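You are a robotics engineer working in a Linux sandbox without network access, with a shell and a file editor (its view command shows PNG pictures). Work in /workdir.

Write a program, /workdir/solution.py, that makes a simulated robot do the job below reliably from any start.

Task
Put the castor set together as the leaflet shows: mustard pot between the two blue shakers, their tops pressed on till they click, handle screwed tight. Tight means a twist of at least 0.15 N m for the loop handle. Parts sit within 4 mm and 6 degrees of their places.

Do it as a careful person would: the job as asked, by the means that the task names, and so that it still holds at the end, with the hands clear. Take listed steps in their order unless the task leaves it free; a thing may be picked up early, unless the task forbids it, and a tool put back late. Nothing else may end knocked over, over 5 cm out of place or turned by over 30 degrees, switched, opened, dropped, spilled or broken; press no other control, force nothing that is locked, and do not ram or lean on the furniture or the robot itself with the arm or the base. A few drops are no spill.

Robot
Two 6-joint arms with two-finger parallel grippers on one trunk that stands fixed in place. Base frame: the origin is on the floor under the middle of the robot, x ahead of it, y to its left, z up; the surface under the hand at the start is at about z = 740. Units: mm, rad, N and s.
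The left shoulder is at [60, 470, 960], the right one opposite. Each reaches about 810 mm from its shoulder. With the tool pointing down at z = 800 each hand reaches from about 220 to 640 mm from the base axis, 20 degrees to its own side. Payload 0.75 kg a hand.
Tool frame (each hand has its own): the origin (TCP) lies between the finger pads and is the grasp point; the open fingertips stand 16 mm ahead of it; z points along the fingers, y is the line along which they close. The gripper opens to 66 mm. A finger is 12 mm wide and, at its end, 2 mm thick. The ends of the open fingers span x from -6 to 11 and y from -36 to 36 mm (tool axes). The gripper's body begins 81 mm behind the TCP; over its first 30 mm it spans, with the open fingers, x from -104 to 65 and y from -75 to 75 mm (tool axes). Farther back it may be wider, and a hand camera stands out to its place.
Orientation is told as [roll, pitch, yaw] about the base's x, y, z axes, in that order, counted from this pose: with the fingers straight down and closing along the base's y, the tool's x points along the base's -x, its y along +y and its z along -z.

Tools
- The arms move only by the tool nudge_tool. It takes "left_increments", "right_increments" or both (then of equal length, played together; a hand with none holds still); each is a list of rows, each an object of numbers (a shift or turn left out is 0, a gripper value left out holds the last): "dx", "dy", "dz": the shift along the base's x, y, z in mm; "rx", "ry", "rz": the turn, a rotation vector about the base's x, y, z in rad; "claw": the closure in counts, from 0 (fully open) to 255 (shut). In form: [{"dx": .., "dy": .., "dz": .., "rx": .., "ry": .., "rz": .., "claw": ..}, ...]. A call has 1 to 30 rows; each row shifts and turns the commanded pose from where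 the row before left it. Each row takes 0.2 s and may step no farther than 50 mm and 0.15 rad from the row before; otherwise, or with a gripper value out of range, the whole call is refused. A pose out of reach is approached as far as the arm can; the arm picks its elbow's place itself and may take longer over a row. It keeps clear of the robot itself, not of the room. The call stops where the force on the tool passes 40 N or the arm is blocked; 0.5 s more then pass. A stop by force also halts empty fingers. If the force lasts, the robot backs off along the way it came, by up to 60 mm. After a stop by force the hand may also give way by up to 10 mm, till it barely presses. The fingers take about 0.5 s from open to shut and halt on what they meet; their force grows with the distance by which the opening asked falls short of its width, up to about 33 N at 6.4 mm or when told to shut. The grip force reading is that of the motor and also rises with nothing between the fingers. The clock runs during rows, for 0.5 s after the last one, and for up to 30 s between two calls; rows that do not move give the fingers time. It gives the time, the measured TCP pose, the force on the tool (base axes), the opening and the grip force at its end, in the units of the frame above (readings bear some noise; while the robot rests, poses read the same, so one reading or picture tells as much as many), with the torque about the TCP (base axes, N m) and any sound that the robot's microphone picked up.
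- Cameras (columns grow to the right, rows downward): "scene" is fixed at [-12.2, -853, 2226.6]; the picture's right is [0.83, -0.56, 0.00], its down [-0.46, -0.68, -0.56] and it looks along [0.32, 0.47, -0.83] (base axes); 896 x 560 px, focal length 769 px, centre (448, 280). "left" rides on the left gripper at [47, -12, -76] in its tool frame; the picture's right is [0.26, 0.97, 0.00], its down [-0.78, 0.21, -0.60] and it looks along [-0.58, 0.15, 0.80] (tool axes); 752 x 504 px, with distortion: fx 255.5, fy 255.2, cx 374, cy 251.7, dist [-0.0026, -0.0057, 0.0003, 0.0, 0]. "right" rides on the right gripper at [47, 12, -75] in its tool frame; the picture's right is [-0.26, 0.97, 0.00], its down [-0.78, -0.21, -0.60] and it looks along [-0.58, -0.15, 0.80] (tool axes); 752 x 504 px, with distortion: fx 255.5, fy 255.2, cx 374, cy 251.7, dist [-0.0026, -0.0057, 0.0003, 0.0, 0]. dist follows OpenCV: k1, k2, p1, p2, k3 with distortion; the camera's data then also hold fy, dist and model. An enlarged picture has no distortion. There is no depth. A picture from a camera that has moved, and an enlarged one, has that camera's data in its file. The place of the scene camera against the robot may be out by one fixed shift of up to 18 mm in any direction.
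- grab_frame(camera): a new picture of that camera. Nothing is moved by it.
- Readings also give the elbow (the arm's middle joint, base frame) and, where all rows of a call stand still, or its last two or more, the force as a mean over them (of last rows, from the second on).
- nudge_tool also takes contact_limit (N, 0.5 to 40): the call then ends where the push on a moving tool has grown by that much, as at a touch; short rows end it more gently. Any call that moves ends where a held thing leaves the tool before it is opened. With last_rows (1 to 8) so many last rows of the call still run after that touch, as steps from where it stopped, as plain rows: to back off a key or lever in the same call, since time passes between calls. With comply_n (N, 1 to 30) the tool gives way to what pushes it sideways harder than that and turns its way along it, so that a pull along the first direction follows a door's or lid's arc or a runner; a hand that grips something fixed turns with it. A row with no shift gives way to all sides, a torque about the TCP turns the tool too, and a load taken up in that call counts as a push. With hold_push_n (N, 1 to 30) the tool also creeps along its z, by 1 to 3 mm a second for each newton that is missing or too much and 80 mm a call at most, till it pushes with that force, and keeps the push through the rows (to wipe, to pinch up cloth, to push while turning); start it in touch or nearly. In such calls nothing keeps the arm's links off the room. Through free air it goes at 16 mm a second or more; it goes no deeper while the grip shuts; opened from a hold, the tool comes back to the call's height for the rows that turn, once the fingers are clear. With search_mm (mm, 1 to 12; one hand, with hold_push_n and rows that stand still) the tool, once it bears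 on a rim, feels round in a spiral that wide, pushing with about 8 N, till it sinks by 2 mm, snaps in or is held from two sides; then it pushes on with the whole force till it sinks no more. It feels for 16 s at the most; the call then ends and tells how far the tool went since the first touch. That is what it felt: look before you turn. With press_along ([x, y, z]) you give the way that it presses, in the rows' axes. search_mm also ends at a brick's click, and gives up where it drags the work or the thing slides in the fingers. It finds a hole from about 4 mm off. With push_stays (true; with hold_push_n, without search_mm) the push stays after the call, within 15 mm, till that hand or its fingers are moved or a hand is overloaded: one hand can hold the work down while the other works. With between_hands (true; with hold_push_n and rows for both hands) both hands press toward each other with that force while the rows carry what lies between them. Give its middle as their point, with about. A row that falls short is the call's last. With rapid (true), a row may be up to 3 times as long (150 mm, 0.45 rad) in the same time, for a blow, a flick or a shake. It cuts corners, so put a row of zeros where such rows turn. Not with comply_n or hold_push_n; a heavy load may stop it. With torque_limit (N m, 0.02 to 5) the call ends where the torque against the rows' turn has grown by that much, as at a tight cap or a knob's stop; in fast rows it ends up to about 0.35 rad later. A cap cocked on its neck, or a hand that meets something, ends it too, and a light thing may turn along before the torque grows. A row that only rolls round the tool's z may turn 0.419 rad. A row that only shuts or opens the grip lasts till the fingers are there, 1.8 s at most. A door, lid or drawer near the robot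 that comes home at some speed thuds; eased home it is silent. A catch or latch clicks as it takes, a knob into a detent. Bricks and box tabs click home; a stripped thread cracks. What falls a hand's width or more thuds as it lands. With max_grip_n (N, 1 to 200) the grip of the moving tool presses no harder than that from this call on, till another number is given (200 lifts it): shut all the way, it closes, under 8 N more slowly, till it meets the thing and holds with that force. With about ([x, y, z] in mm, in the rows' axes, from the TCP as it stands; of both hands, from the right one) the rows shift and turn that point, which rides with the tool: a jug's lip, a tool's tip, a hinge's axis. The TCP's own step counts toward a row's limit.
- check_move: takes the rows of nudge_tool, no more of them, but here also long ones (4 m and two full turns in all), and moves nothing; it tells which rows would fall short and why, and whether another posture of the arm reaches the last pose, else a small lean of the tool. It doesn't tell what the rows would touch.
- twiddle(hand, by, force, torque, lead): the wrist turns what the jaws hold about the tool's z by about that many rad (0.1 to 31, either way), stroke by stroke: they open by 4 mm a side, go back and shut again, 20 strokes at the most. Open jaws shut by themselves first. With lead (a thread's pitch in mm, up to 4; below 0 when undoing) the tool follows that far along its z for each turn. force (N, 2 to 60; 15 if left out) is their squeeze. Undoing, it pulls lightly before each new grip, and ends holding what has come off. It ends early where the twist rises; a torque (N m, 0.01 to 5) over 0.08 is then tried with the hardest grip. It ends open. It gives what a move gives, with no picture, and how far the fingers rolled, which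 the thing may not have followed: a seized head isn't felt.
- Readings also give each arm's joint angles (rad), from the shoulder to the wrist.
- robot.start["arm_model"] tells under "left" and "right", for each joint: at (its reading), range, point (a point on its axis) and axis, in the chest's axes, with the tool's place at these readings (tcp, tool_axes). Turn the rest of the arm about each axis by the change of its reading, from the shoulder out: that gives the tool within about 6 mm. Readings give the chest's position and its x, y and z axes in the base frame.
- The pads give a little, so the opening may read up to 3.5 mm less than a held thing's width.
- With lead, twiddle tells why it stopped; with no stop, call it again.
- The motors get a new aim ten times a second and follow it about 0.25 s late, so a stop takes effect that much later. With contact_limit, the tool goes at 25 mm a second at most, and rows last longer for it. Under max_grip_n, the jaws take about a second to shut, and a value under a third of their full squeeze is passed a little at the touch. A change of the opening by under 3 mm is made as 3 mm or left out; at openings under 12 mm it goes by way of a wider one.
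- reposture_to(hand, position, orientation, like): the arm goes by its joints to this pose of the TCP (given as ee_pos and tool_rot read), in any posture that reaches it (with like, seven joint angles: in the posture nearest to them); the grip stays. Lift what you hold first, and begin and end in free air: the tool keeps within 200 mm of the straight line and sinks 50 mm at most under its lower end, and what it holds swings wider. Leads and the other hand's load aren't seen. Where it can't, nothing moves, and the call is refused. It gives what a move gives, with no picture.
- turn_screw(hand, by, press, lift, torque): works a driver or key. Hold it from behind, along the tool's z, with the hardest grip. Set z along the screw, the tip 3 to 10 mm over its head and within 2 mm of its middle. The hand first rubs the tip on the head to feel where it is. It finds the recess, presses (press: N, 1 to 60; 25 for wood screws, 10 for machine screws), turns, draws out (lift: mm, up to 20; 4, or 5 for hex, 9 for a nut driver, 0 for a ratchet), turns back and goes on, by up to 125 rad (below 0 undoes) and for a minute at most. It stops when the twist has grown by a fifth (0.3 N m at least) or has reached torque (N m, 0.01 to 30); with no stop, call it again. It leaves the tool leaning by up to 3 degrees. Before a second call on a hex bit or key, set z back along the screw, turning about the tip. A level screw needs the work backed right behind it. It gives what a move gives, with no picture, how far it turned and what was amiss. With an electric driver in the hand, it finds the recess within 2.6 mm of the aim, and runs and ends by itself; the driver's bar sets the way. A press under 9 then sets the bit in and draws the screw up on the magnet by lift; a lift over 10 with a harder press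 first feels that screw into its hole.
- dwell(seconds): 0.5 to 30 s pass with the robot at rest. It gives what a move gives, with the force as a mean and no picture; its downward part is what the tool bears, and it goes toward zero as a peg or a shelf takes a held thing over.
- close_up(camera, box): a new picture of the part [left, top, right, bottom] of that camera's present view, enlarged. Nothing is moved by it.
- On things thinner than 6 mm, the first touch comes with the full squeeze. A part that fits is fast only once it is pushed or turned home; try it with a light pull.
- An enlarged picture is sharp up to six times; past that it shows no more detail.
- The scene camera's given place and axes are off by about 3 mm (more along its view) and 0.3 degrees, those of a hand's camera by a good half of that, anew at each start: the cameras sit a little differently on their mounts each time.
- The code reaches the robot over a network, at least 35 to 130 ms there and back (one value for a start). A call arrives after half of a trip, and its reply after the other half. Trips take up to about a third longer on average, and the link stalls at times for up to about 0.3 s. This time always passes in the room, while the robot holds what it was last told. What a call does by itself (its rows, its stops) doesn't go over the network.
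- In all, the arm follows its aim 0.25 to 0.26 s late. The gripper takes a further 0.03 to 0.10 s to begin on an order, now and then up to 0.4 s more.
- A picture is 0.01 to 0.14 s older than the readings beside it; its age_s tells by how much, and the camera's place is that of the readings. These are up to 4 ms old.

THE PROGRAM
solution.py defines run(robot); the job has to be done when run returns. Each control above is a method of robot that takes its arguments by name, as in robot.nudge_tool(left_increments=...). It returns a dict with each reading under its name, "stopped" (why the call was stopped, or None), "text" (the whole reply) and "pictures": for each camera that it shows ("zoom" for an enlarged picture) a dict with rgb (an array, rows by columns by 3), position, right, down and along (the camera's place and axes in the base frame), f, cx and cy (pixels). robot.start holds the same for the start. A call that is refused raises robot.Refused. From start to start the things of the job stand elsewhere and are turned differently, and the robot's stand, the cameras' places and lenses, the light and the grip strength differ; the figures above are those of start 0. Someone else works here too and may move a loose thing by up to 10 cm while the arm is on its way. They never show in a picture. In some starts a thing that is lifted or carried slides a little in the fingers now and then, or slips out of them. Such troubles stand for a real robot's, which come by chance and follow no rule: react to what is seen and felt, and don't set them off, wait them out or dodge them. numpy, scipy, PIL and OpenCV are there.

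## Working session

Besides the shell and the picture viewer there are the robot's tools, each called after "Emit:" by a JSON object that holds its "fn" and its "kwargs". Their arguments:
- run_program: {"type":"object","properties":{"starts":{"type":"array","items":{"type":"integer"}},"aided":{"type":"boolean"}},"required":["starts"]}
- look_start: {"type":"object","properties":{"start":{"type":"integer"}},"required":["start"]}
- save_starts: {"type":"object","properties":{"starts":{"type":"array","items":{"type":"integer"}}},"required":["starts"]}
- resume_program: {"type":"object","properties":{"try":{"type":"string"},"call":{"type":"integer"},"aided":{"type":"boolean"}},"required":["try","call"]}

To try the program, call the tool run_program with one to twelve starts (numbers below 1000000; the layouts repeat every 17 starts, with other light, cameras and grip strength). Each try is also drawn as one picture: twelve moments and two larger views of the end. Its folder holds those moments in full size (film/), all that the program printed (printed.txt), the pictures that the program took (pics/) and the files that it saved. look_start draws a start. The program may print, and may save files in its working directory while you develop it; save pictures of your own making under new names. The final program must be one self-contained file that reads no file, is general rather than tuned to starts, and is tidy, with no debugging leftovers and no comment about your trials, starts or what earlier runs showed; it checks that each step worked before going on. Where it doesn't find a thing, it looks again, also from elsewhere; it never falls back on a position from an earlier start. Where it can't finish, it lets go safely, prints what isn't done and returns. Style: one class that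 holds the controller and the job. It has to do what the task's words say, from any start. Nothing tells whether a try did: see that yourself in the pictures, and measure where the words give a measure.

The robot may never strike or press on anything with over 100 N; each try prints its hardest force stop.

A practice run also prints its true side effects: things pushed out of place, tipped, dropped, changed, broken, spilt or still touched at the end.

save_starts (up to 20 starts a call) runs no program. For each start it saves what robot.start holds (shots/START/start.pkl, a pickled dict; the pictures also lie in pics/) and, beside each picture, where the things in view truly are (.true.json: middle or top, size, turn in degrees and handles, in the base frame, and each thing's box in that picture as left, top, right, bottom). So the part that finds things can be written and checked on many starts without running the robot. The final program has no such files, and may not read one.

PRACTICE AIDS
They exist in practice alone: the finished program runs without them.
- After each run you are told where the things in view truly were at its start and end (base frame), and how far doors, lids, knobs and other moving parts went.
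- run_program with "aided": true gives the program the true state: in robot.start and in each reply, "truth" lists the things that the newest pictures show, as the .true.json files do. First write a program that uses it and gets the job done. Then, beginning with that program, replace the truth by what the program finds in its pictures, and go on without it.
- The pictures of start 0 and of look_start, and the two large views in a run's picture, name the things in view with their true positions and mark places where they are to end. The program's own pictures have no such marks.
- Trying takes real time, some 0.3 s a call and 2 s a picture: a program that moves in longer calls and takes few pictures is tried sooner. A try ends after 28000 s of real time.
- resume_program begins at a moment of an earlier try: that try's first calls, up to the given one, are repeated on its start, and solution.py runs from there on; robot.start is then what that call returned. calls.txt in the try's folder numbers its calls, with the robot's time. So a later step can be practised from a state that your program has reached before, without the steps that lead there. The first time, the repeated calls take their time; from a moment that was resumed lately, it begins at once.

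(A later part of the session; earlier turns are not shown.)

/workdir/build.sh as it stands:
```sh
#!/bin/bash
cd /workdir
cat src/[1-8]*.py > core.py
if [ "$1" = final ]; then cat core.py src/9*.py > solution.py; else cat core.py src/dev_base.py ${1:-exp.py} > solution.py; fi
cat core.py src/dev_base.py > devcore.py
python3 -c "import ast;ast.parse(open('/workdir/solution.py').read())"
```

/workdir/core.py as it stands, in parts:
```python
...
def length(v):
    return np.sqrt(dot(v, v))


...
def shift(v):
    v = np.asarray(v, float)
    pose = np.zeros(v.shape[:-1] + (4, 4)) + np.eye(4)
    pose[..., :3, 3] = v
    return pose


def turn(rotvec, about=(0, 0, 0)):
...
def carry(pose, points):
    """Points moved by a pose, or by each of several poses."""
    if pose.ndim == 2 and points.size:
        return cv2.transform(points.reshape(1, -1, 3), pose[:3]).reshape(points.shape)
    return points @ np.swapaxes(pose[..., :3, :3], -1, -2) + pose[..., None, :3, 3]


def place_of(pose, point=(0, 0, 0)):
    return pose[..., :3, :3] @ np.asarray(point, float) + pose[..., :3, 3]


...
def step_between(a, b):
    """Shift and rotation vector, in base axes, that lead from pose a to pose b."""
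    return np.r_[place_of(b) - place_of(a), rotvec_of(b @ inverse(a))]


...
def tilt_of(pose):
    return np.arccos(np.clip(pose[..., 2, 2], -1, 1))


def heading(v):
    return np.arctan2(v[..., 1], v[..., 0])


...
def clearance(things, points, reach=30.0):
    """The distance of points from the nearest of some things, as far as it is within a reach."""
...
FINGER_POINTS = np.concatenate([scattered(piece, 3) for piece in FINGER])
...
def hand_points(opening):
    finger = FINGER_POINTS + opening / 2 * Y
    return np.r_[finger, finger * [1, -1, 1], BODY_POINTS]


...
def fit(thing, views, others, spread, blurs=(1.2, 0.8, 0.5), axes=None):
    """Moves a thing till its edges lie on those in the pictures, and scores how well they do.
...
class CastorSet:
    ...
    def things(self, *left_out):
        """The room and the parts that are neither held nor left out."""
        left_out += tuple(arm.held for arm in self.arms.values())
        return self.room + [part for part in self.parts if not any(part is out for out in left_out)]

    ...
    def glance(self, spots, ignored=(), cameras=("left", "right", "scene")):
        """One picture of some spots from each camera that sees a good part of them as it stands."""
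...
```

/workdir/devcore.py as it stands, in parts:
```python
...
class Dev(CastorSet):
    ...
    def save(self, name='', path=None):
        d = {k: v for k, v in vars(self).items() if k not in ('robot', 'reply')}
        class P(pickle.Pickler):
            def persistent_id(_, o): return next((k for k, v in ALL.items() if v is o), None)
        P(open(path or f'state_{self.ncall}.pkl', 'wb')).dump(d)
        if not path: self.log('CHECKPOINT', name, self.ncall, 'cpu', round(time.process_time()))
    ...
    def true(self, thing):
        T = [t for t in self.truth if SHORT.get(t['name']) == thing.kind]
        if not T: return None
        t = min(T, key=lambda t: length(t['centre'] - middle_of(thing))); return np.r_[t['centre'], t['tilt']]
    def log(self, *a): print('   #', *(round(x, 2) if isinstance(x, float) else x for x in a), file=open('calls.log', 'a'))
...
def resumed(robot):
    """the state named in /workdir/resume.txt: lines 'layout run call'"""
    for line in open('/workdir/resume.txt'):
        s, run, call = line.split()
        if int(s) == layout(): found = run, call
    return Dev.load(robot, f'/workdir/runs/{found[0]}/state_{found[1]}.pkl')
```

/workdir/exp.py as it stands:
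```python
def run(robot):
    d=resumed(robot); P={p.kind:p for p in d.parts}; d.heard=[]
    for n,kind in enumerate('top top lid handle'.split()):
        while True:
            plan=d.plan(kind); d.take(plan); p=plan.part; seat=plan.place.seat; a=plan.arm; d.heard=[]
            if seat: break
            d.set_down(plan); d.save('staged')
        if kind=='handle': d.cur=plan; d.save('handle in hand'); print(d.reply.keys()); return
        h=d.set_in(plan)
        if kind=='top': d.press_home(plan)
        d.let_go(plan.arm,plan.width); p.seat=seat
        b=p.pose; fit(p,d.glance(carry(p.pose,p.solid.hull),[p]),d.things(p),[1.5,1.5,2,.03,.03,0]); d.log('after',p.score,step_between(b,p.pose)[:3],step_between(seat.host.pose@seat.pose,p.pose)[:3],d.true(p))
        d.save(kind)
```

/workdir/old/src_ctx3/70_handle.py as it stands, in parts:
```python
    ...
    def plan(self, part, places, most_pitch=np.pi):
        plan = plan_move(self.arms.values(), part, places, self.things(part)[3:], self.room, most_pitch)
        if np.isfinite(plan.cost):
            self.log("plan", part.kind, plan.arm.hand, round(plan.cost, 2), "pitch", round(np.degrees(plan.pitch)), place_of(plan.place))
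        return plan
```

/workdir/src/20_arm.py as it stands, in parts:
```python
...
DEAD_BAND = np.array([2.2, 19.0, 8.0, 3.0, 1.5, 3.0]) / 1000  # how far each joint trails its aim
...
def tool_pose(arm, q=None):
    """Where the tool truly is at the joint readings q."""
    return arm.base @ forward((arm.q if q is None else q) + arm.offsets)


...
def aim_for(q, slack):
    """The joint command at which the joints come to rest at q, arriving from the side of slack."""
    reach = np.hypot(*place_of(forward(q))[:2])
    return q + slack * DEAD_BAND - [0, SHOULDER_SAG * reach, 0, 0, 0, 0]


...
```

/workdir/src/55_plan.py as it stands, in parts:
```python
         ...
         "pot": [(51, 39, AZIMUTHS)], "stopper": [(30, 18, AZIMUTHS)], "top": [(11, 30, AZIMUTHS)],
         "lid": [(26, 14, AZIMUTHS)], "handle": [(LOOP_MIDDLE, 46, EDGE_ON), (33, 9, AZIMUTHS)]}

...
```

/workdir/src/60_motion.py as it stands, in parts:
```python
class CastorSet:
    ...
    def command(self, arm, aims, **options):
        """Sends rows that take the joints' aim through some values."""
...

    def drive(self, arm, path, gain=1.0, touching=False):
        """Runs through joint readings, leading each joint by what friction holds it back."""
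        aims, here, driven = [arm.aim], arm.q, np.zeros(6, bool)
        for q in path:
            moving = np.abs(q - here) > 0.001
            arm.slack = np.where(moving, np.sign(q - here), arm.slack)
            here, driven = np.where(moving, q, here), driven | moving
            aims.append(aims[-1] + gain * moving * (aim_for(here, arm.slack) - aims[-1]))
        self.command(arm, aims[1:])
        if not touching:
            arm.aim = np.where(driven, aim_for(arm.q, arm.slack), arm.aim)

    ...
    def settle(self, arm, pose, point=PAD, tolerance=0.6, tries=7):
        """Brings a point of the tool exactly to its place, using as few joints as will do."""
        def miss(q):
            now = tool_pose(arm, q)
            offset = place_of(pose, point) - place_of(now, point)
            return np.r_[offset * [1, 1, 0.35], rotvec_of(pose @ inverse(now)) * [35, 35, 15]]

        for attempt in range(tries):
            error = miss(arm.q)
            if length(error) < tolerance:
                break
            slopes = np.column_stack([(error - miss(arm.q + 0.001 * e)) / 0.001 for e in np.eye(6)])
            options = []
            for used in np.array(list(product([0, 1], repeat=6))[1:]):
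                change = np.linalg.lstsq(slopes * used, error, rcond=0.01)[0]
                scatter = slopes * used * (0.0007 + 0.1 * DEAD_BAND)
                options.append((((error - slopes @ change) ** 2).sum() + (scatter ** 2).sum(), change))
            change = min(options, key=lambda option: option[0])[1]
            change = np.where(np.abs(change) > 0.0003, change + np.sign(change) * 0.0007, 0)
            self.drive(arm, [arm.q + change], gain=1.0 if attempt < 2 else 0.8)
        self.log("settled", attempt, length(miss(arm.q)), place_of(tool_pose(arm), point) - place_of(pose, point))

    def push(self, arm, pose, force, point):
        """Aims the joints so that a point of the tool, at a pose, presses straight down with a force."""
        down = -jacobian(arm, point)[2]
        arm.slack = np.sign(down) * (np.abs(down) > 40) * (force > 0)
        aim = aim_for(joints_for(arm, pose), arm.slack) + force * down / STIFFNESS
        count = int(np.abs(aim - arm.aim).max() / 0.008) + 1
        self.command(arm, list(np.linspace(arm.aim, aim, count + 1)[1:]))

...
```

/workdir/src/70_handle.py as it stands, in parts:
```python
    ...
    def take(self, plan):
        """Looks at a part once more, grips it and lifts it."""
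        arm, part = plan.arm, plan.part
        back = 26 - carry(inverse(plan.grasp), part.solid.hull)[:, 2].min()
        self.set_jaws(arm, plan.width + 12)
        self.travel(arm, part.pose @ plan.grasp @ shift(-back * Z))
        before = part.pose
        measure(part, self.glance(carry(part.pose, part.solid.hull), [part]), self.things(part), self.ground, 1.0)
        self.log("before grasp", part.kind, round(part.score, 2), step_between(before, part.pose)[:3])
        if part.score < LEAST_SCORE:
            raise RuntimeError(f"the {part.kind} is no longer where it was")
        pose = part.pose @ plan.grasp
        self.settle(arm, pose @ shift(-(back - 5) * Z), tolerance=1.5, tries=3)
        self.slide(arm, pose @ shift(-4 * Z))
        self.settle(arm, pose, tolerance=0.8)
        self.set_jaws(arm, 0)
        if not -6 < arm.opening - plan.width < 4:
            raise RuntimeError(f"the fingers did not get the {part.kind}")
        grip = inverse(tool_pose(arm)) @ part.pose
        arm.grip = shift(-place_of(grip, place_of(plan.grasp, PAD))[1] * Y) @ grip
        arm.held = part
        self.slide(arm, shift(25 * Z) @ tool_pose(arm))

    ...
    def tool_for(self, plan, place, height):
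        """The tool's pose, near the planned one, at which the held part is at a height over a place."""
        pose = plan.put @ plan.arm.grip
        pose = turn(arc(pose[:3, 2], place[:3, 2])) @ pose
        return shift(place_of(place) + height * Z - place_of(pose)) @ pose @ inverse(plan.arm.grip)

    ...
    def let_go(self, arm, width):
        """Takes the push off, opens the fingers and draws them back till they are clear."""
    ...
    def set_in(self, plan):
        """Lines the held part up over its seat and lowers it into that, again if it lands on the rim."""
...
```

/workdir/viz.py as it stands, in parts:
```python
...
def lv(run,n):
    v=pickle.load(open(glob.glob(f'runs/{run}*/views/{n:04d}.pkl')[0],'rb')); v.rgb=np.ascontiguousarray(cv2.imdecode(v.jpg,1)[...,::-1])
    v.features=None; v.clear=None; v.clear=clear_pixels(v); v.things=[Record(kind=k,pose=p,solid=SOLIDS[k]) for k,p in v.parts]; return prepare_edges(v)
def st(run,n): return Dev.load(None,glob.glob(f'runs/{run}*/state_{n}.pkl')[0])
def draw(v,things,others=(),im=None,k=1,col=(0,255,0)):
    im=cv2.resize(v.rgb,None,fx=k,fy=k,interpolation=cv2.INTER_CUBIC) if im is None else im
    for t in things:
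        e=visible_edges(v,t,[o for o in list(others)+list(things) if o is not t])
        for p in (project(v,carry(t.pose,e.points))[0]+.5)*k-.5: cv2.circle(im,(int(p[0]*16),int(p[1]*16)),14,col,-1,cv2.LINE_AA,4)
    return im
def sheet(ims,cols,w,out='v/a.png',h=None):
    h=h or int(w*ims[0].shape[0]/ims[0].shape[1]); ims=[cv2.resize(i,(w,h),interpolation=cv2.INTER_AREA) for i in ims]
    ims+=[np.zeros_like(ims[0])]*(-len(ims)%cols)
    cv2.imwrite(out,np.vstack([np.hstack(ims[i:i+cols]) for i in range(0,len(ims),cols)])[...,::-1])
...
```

```bash
cd /workdir; W=200 ./lg 020 502 520; python3 viz.py 020 3 500 505+ 506+ 500+
```

```text
502 nudge left=2 max_grip_n=200 705.6 [424.5  45.2 934.5] F [-3.7, 1.3, 0.3] T [0.03, -0.2, 0.13] w 20.6 0.1 
503 nudge left=24 711.0 [566.5 271.9 808.5] F [-17.5, 3.2, 2.8] T [-0.06, -0.14, 0.07] w 20.6 0.1 
   # before grasp handle 0.44 [-0.9 -0.3  0.8]
506 nudge left=3 712.5 [561.8 273.  803.6] F [3.9, -1.7, 4.7] T [0.12, -0.08, -0.03] w 20.6 0.1 
   # settled 1 1.35 [-1.2  0.6 -0.4]
507 nudge left=7 714.5 [553.9 257.4 767.2] F [4.7, -0.4, 6.0] T [0.13, 0.3, -0.11] w 20.6 0.0 
508 nudge left=3 715.7 [553.9 256.4 766. ] F [22.2, -2.7, 9.1] T [0.21, 0.48, -0.17] w 20.7 0.4 
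509 nudge left=3 716.9 [553.9 256.5 766.2] F [20.2, 0.1, 10.3] T [0.26, 0.51, -0.18] w 20.9 0.9 
510 nudge left=3 718.1 [553.7 256.7 766.1] F [8.1, 2.6, 11.3] T [0.0, 0.37, -0.09] w 20.4 0.2 
511 nudge left=3 719.3 [553.5 256.6 766.1] F [3.7, 4.1, 11.2] T [-0.03, 0.15, 0.0] w 20.1 0.0 
512 nudge left=3 720.5 [553.6 256.4 766.2] F [3.6, 5.6, 11.0] T [0.19, 0.14, -0.06] w 20.7 0.6 
513 nudge left=3 721.7 [554.  256.4 766.2] F [21.6, 2.0, 13.0] T [0.33, 0.5, -0.24] w 21.2 1.0 
514 nudge left=3 722.9 [553.9 256.5 766.2] F [17.2, 2.2, 14.0] T [0.09, 0.49, -0.2] w 20.9 0.4 
   # settled 6 2.54 [1.6 1.8 1.5]
515 nudge left=2 max_grip_n=200 724.0 [553.7 256.1 765.9] F [13.0, 2.8, 13.9] T [-0.03, 0.52, -0.24] w 15.0 25.4 Traceback (most recent call last):
  File "/workdir/viz.py", line 36, in <module>
    v=lv(run,int(a.rstrip('+'))); im=draw(v,v.things) if a.endswith('+') else v.rgb.copy(); cv2.putText(im,a,(5,30),0,1,(255,255,0),2); ims.append(im)
  File "/workdir/viz.py", line 4, in lv
    v=pickle.load(open(glob.glob(f'runs/{run}*/views/{n:04d}.pkl')[0],'rb')); v.rgb=np.ascontiguousarray(cv2.imdecode(v.jpg,1)[...,::-1])
                       ~~~~~~~~~~~~~~~~~~~~~~~~~~~~~~~~~~~~~~~~~~~^^^
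IndexError: list index out of range
```

View /workdir/v/a.png

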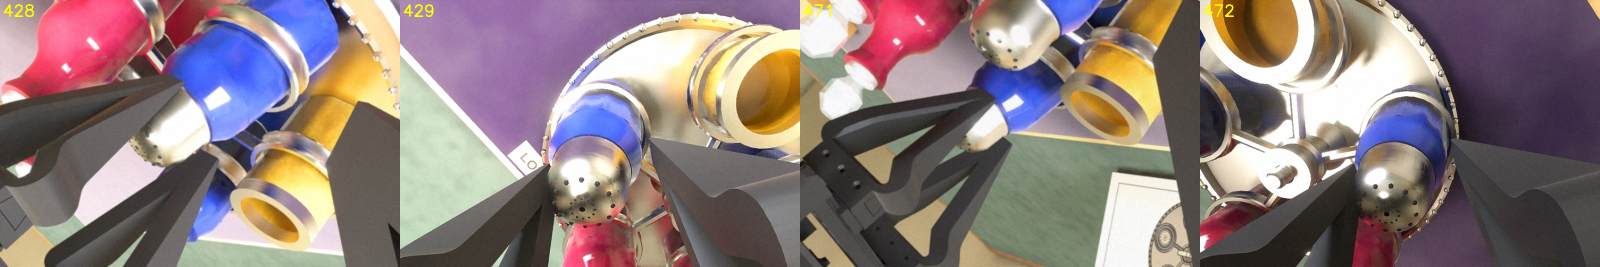

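```bash
cd /workdir; ls runs/020_start15/views | tail -3; ls runs/020_start15/film; cat > t.py <<'E'
from viz import *
d=st('020',501); p=[p for p in d.parts if p.kind=='handle'][0]
ims=[]
for n in (504,505):
    v=lv('020',n); ims.append(draw(v,[p]))
im=cv2.imread(sorted(glob.glob('runs/020_start15/film/*'))[-1])[...,::-1]; ims.append(im)
sheet(ims,3,560)
E
python3 t.py
```

```text
0501.pkl
0504.pkl
0505.pkl
00_555s.png
01_584s.png
02_584s.png
03_615s.png
04_615s.png
05_649s.png
06_649s.png
07_685s.png
08_685s.png
09_722s.png
10_722s.png
11_724s.png
```

View /workdir/v/a.png

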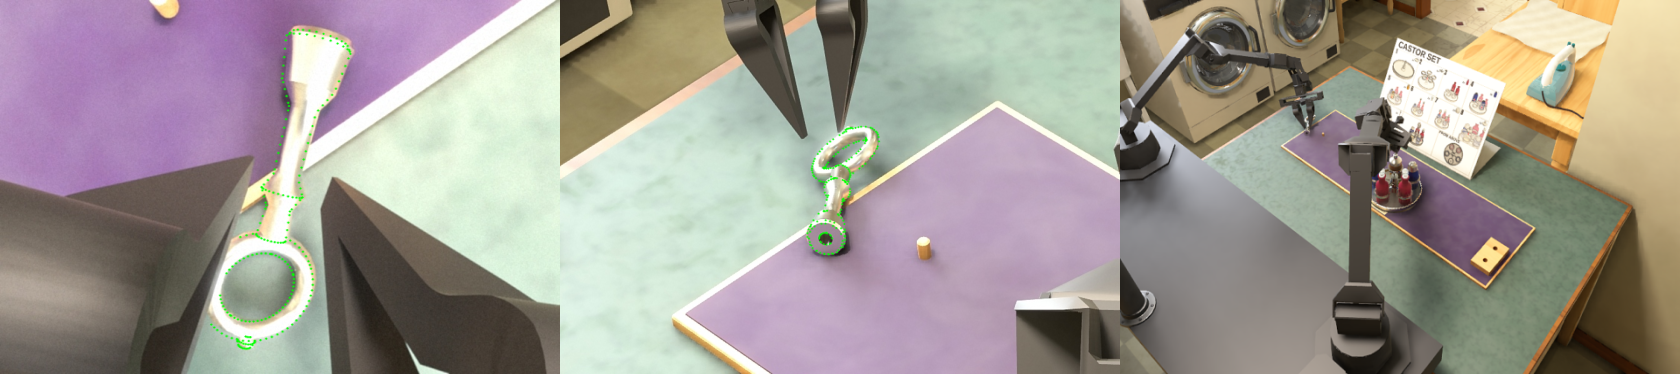

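```bash
cd /workdir; python3 - <<'E'
def sub(f,a,b,n=1):
    s=open(f).read(); assert s.count(a)>=1,(f,a); open(f,'w').write(s.replace(a,b) if n==0 else s.replace(a,b,n))
f='src/60_motion.py'
sub(f,'def drive(self, arm, path, gain=1.0, touching=False):','def drive(self, arm, path, touching=False):')
sub(f,'aims.append(aims[-1] + gain * moving * (aim_for(here, arm.slack) - aims[-1]))','aims.append(np.where(moving, aim_for(here, arm.slack), aims[-1]))')
sub(f,'''            self.drive(arm, [arm.q + change], gain=1.0 if attempt < 2 else 0.8)
''','''            slack = np.where(change, np.sign(change), arm.slack)
            self.command(arm, [arm.aim + (1.0 if attempt < 2 else 0.8) * (change + (slack - arm.slack) * DEAD_BAND)])
            arm.slack = slack
        if length(miss(arm.q)) > 2 * tolerance + 0.5:
            self.push(arm, tool_pose(arm), 0, point)
        arm.aim = aim_for(arm.q, arm.slack)
''')
f='src/70_handle.py'
sub(f,'''        pose = part.pose @ plan.grasp
''','''        pose = part.pose @ plan.grasp
        gap = clearance(self.room, carry(pose, hand_points(plan.width + 6)[:2 * len(FINGER_POINTS)])).min()
        pose = pose @ shift(-max(2.5 - gap, 0) * Z)
''')
sub(f,'-6 < arm.opening - plan.width < 4','-6 < arm.opening - plan.width < 8')
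E
echo "15 020_start15 501" >> resume.txt
sed -i "s/'top top lid handle'/'handle'/" exp.py; ./build.sh
```

```text
(no output)
```

Emit:
{"fn": "resume_program", "kwargs": {"try": "020_start15", "call": 501, "aided": true}}

```text
start 15: the program ran to its end; ended at 759 s after 34 calls; force stops 0; side effects: cs handle is still touched; picture: runs/021_start15/film.png
truly, at the start (base frame, mm): castor stand middle [516.0, -177.0, 787.0], turned -7.0 degrees; ring frame middle [512.0, 56.0, 761.0], turned -4.0 degrees; red cruet middle [449.0, -432.0, 795.0], turned 14.0 degrees; glass stopper middle [644.0, -306.0, 769.0], turned -73.0 degrees; red cruet middle [672.0, -163.0, 795.0], turned -83.0 degrees; glass stopper middle [474.0, -659.0, 749.0], turned -22.0 degrees; blue shaker middle [548.0, -305.0, 786.0], turned -91.0 degrees; blue shaker middle [547.0, -375.0, 786.0], turned -91.0 degrees; yellow mustard pot middle [631.0, -461.0, 778.0], turned -108.0 degrees; mustard lid middle [404.0, -323.0, 760.0], turned 133.0 degrees; shaker top middle [478.0, -303.0, 760.0], turned -91.0 degrees; shaker top middle [477.0, -373.0, 760.0], turned -91.0 degrees; loop handle middle [565.0, 266.0, 755.0], turned 133.0 degrees; purple felt board middle [551.0, -160.0, 752.0], turned -91.0 degrees
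truly, at the end (base frame, mm): castor stand middle [515.0, -178.0, 787.0], turned -7.0 degrees; ring frame middle [510.0, -178.0, 803.0], turned -90.0 degrees; red cruet middle [499.0, -232.0, 809.0], turned -104.0 degrees; glass stopper middle [500.0, -233.0, 863.0], turned -71.0 degrees; red cruet middle [459.0, -178.0, 809.0], turned -99.0 degrees; glass stopper middle [460.0, -178.0, 863.0], turned -90.0 degrees; blue shaker middle [498.0, -124.0, 800.0], turned 24.0 degrees; blue shaker middle [563.0, -210.0, 800.0], turned -124.0 degrees; yellow mustard pot middle [563.0, -143.0, 792.0], turned -40.0 degrees; mustard lid middle [563.0, -143.0, 830.0], turned -41.0 degrees; shaker top middle [563.0, -210.0, 839.0], turned -91.0 degrees; shaker top middle [498.0, -124.0, 839.0], turned 139.0 degrees; loop handle middle [473.0, 3.0, 823.0], turned 76.0 degrees; purple felt board middle [551.0, -160.0, 752.0], turned -91.0 degrees; castor set leaflet middle [808.0, -116.0, 873.0], turned -89.0 degrees
dict_keys(['stopped', 'text', 'time', 'left_ee_pos', 'left_tool_rot', 'left_contact_force', 'left_mean force', 'left_ft_torque', 'left_width', 'left_finger_force', 'left_joint angles', 'left_elbow', 'right_ee_pos', 'right_tool_rot', 'right_contact_force', 'right_mean force', 'right_ft_torque', 'right_width', 'right_finger_force', 'right_joint angles', 'right_elbow', "right joints allow a turn about the tool's z of", 'chest position', 'chest axes', 'truth', 'pictures'])
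```

```bash
cd /workdir; ./lg 021; W=170 ./lg 021 507 516; ls runs/021_start15/views
```

```text
# plan handle left 2 5.06 pitch -70 33 [475.   5. 749.] 0
# before grasp handle 0.39 [ 0.1  0.4 -0. ]
# settled 1 1.11 [0.6 0.7 0.3]
# settled 1 0.51 [ 0.1  0.3 -0.7]
# held handle 0.43 485 [-0.5  0.1 -0.5] [0.4 0.2 0.2]
# settled 2 0.87 [-0.7 -0.  -0.6]
# lower -3 [ 0.7 -1.8  0.6]
# lowered [ 0.5 -1.6  0.6]
# set down 0.45 [ 0.5 -0.1 -0.7]
# CHECKPOINT staged 524 cpu 3
# plan handle right 1 0.68 pitch 40 90.5 [ 518.9 -177.3  815.2] 0
# before grasp handle 0.46 [-0.6 -0.2  0.1]
# settled 1 1.24 [-0.7  0.8 -1.5]
# settled 1 0.69 [-0.2 -0.4 -1.1]
# CHECKPOINT handle in hand 535 cpu 3
507 nudge left=7 714.5 [553.  259.4 768.8] F [-2.8, 1.5, 4.9] T [0.11, 0.31, -0.1] w 20.6 0.0 
508 nudge left=3 715.7 [554.3 256.9 766.3] F [13.5, -2.0, 6.0] T [0.02, 0.45, -0.16] w 20.6 0.2 
   # settled 1 0.51 [ 0.1  0.3 -0.7]
509 nudge left=2 max_grip_n=200 716.9 [554.3 257.  766.3] F [2.8, 0.9, 6.6] T [0.03, 0.33, -0.14] w 14.9 25.1 
510 nudge left=5 718.5 [551.3 257.7 782.7] F [7.8, -1.0, -9.5] T [-0.08, -0.29, 0.14] w 14.9 25.2 
511 nudge left=30 725.1 [473.4   7.7 824.7] F [0.1, 1.2, 3.4] T [-0.01, 0.05, 0.08] w 14.9 25.2 
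512 nudge left=3 726.3 [470.3   2.6 823.7] F [1.2, -3.9, 2.7] T [0.07, -0.06, 0.3] w 14.9 25.4 
   # held handle 0.43 485 [-0.5  0.1 -0.5] [0.4 0.2 0.2]
   #   est-true [ 2.7  0.6  2.  -0.9]
515 nudge left=5 728.2 [466.7   3.4 795.7] F [-6.8, 17.4, 8.0] T [-0.09, 0.31, -0.16] w 14.9 25.1 
516 nudge left=3 729.4 [464.6   7.1 790.4] F [2.1, -5.6, 2.3] T [0.04, -0.13, 0.32] w 14.9 24.9 
0504.pkl
0505.pkl
0513.pkl
0514.pkl
0523.pkl
0524.pkl
0529.pkl
0530.pkl
```

```bash
cd /workdir; sed -i 's/(33, 9, AZIMUTHS)/(33, 15, AZIMUTHS)/' src/55_plan.py; sed -i 's/-6 < arm.opening - plan.width < 8/-6 < arm.opening - plan.width < 5/' src/70_handle.py
echo "15 021_start15 535" >> resume.txt
cat > exp.py <<'E'
def run(robot):
    d=resumed(robot); plan=d.cur; a=plan.arm; p=plan.part; seat=plan.place.seat
    d.log('opening',a.opening)
    h=d.set_in(plan); place=seat.host.pose@seat.pose; d.save('in')
    def state(tag): d.log(tag,step_between(place,p.pose)[:3],'tilt',np.degrees(tilt_of(p.pose)),'head',np.degrees(heading(p.pose[:3,0])),d.reply['right_contact_force'],d.reply['right_ft_torque'])
    def look(tag):
        b=p.pose; q=Record(**vars(p)); fit(q,d.glance(carry(p.pose,p.solid.hull),[p]),d.things(p),[1.5,1.5,2,.02,.02,.1]); d.log(tag,q.score,step_between(place,q.pose)[:3],np.degrees(tilt_of(q.pose)),np.degrees(heading(q.pose[:3,0])),d.true(p)); return q
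    state('in'); look('in')
    base=d.tool_for(plan,place,h)
    for k in range(1,7):
        d.push(a,turn(-0.2*k*Z,place_of(place))@base,2,place_of(a.grip)); state(k)
    look('turned'); d.let_go(a,46); p.pose=look('free').pose; d.save('free')
E
./build.sh
```

```text
(no output)
```

Emit:
{"fn": "resume_program", "kwargs": {"try": "021_start15", "call": 535, "aided": true}}

```text
start 15: the program crashed; ended at 862 s after 28 calls; force stops 0; side effects: none; picture: runs/022_start15/film.png
truly, at the start (base frame, mm): castor stand middle [516.0, -177.0, 787.0], turned -7.0 degrees; ring frame middle [512.0, 56.0, 761.0], turned -4.0 degrees; red cruet middle [449.0, -432.0, 795.0], turned 14.0 degrees; glass stopper middle [644.0, -306.0, 769.0], turned -73.0 degrees; red cruet middle [672.0, -163.0, 795.0], turned -83.0 degrees; glass stopper middle [474.0, -659.0, 749.0], turned -22.0 degrees; blue shaker middle [548.0, -305.0, 786.0], turned -91.0 degrees; blue shaker middle [547.0, -375.0, 786.0], turned -91.0 degrees; yellow mustard pot middle [631.0, -461.0, 778.0], turned -108.0 degrees; mustard lid middle [404.0, -323.0, 760.0], turned 133.0 degrees; shaker top middle [478.0, -303.0, 760.0], turned -91.0 degrees; shaker top middle [477.0, -373.0, 760.0], turned -91.0 degrees; loop handle middle [565.0, 266.0, 755.0], turned 133.0 degrees; purple felt board middle [551.0, -160.0, 752.0], turned -91.0 degrees
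truly, at the end (base frame, mm): castor stand middle [516.0, -170.0, 787.0], turned -1.0 degrees; ring frame middle [511.0, -170.0, 803.0], turned -84.0 degrees; red cruet middle [506.0, -224.0, 809.0], turned -99.0 degrees; glass stopper middle [505.0, -223.0, 863.0], turned -64.0 degrees; red cruet middle [459.0, -174.0, 809.0], turned -93.0 degrees; glass stopper middle [459.0, -174.0, 863.0], turned -84.0 degrees; blue shaker middle [493.0, -118.0, 800.0], turned 30.0 degrees; blue shaker middle [566.0, -199.0, 800.0], turned -121.0 degrees; yellow mustard pot middle [560.0, -131.0, 792.0], turned -34.0 degrees; mustard lid middle [560.0, -132.0, 830.0], turned -35.0 degrees; shaker top middle [566.0, -199.0, 839.0], turned -87.0 degrees; shaker top middle [493.0, -118.0, 839.0], turned 144.0 degrees; loop handle middle [516.0, -170.0, 875.0], turned 2.0 degrees; purple felt board middle [551.0, -160.0, 752.0], turned -91.0 degrees; castor set leaflet middle [808.0, -116.0, 873.0], turned -89.0 degrees
Traceback (most recent call last):
  File "solution.py", line 1556, in run
    d.push(a,turn(-0.2*k*Z,place_of(place))@base,2,place_of(a.grip)); state(k)
    ~~~~~~^^^^^^^^^^^^^^^^^^^^^^^^^^^^^^^^^^^^^^^^^^^^^^^^^^^^^^^^^^
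  File "solution.py", line 1142, in push
    self.command(arm, list(np.linspace(arm.aim, aim, count + 1)[1:]))
    ~~~~~~~~~~~~^^^^^^^^^^^^^^^^^^^^^^^^^^^^^^^^^^^^^^^^^^^^^^^^^^^^^
  File "solution.py", line 1058, in command
    raise RuntimeError(f"the {arm.hand} arm was stopped: {reply['stopped']}")
RuntimeError: the right arm was stopped: stopped in row 21 (right hand): the held thing left the tool; the commanded pose is now the measured one
```

```bash
cd /workdir; ./lg 022; grep heard runs/022*/calls.log | cut -c1-200;  ls runs/022_start15/views
```

```text
# opening 44.4
# held handle 0.4 259 [0.5 1.4 0.3] [-0.8 -0.1 -0.2]
# held handle 0.44 673 [ 0.6 -0.1 -0.2] [-0.  -0.2  0. ]
# settled 2 0.43 [ 0.2  0.1 -0.7]
# lower 5 [-0.3 -0.6  6.4]
# lowered [-0.3 -0.6  6.4]
# lower -2 [-0.  1.  4.]
# lowered [-0.2  0.8  4. ]
# CHECKPOINT in 548 cpu 1
# in [-0.2  0.8  4. ] tilt 0.21 head 175.52 [4.1, 2.4, 6.7] [0.26, 0.14, 0.03]
# in 0.5 [ 0.1 -0.4  3.5] 0.23 175.8 [ 515. -178.  875.    0.]
# 1 [0.2 0.3 3.7] tilt 0.35 head 164.48 [13.3, 3.8, 8.6] [0.04, 0.3, 0.32]
# 2 [0.7 0.2 3.4] tilt 0.41 head 152.85 [14.6, 5.5, 7.8] [0.02, 0.38, 0.31]
# 3 [ 1.1 -0.   3.2] tilt 0.27 head 141.93 [10.8, 5.3, 8.2] [-0.13, 0.19, 0.31]
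# 4 [ 1.2 -0.5  2.7] tilt 0.48 head 130.01 [7.1, 4.0, 4.8] [0.17, -0.23, -0.07]
 nudge right=30 862.0 [ 513.5 -187.   908.9] F [0.9, -1.7, 1.5] T [0.26, -0.26, -0.12] w 0.0 19.6 stopped in row 21 (right hand): the held thing left the tool; the commanded pose is now the measure
0539.pkl
0541.pkl
0543.pkl
0549.pkl
0550.pkl
```

```bash
cd /workdir && wc -l src/*.py && cat build.sh && cat exp.py && cat resume.txt
```

```text
  100 src/10_head.py
  113 src/20_arm.py
   95 src/30_calib.py
  109 src/35_solids.py
  113 src/40_parts.py
  142 src/45_fit.py
  214 src/50_search.py
  117 src/55_plan.py
  145 src/60_motion.py
  164 src/65_look.py
  126 src/70_handle.py
   56 src/80_job.py
   51 src/dev_base.py
 1545 total
#!/bin/bash
cd /workdir
cat src/[1-8]*.py > core.py
if [ "$1" = final ]; then cat core.py src/9*.py > solution.py; else cat core.py src/dev_base.py ${1:-exp.py} > solution.py; fi
cat core.py src/dev_base.py > devcore.py
python3 -c "import ast;ast.parse(open('/workdir/solution.py').read())"
def run(robot):
    d=resumed(robot); plan=d.cur; a=plan.arm; p=plan.part; seat=plan.place.seat
    d.log('opening',a.opening)
    h=d.set_in(plan); place=seat.host.pose@seat.pose; d.save('in')
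    def state(tag): d.log(tag,step_between(place,p.pose)[:3],'tilt',np.degrees(tilt_of(p.pose)),'head',np.degrees(heading(p.pose[:3,0])),d.reply['right_contact_force'],d.reply['right_ft_torque'])
    def look(tag):
        b=p.pose; q=Record(**vars(p)); fit(q,d.glance(carry(p.pose,p.solid.hull),[p]),d.things(p),[1.5,1.5,2,.02,.02,.1]); d.log(tag,q.score,step_between(place,q.pose)[:3],np.degrees(tilt_of(q.pose)),np.degrees(heading(q.pose[:3,0])),d.true(p)); return q
    state('in'); look('in')
    base=d.tool_for(plan,place,h)
    for k in range(1,7):
        d.push(a,turn(-0.2*k*Z,place_of(place))@base,2,place_of(a.grip)); state(k)
    look('turned'); d.let_go(a,46); p.pose=look('free').pose; d.save('free')
15 015_start15 93
12 015_start12 96
15 016_start15 125
15 017_start15 392
15 020_start15 501
15 021_start15 535
```

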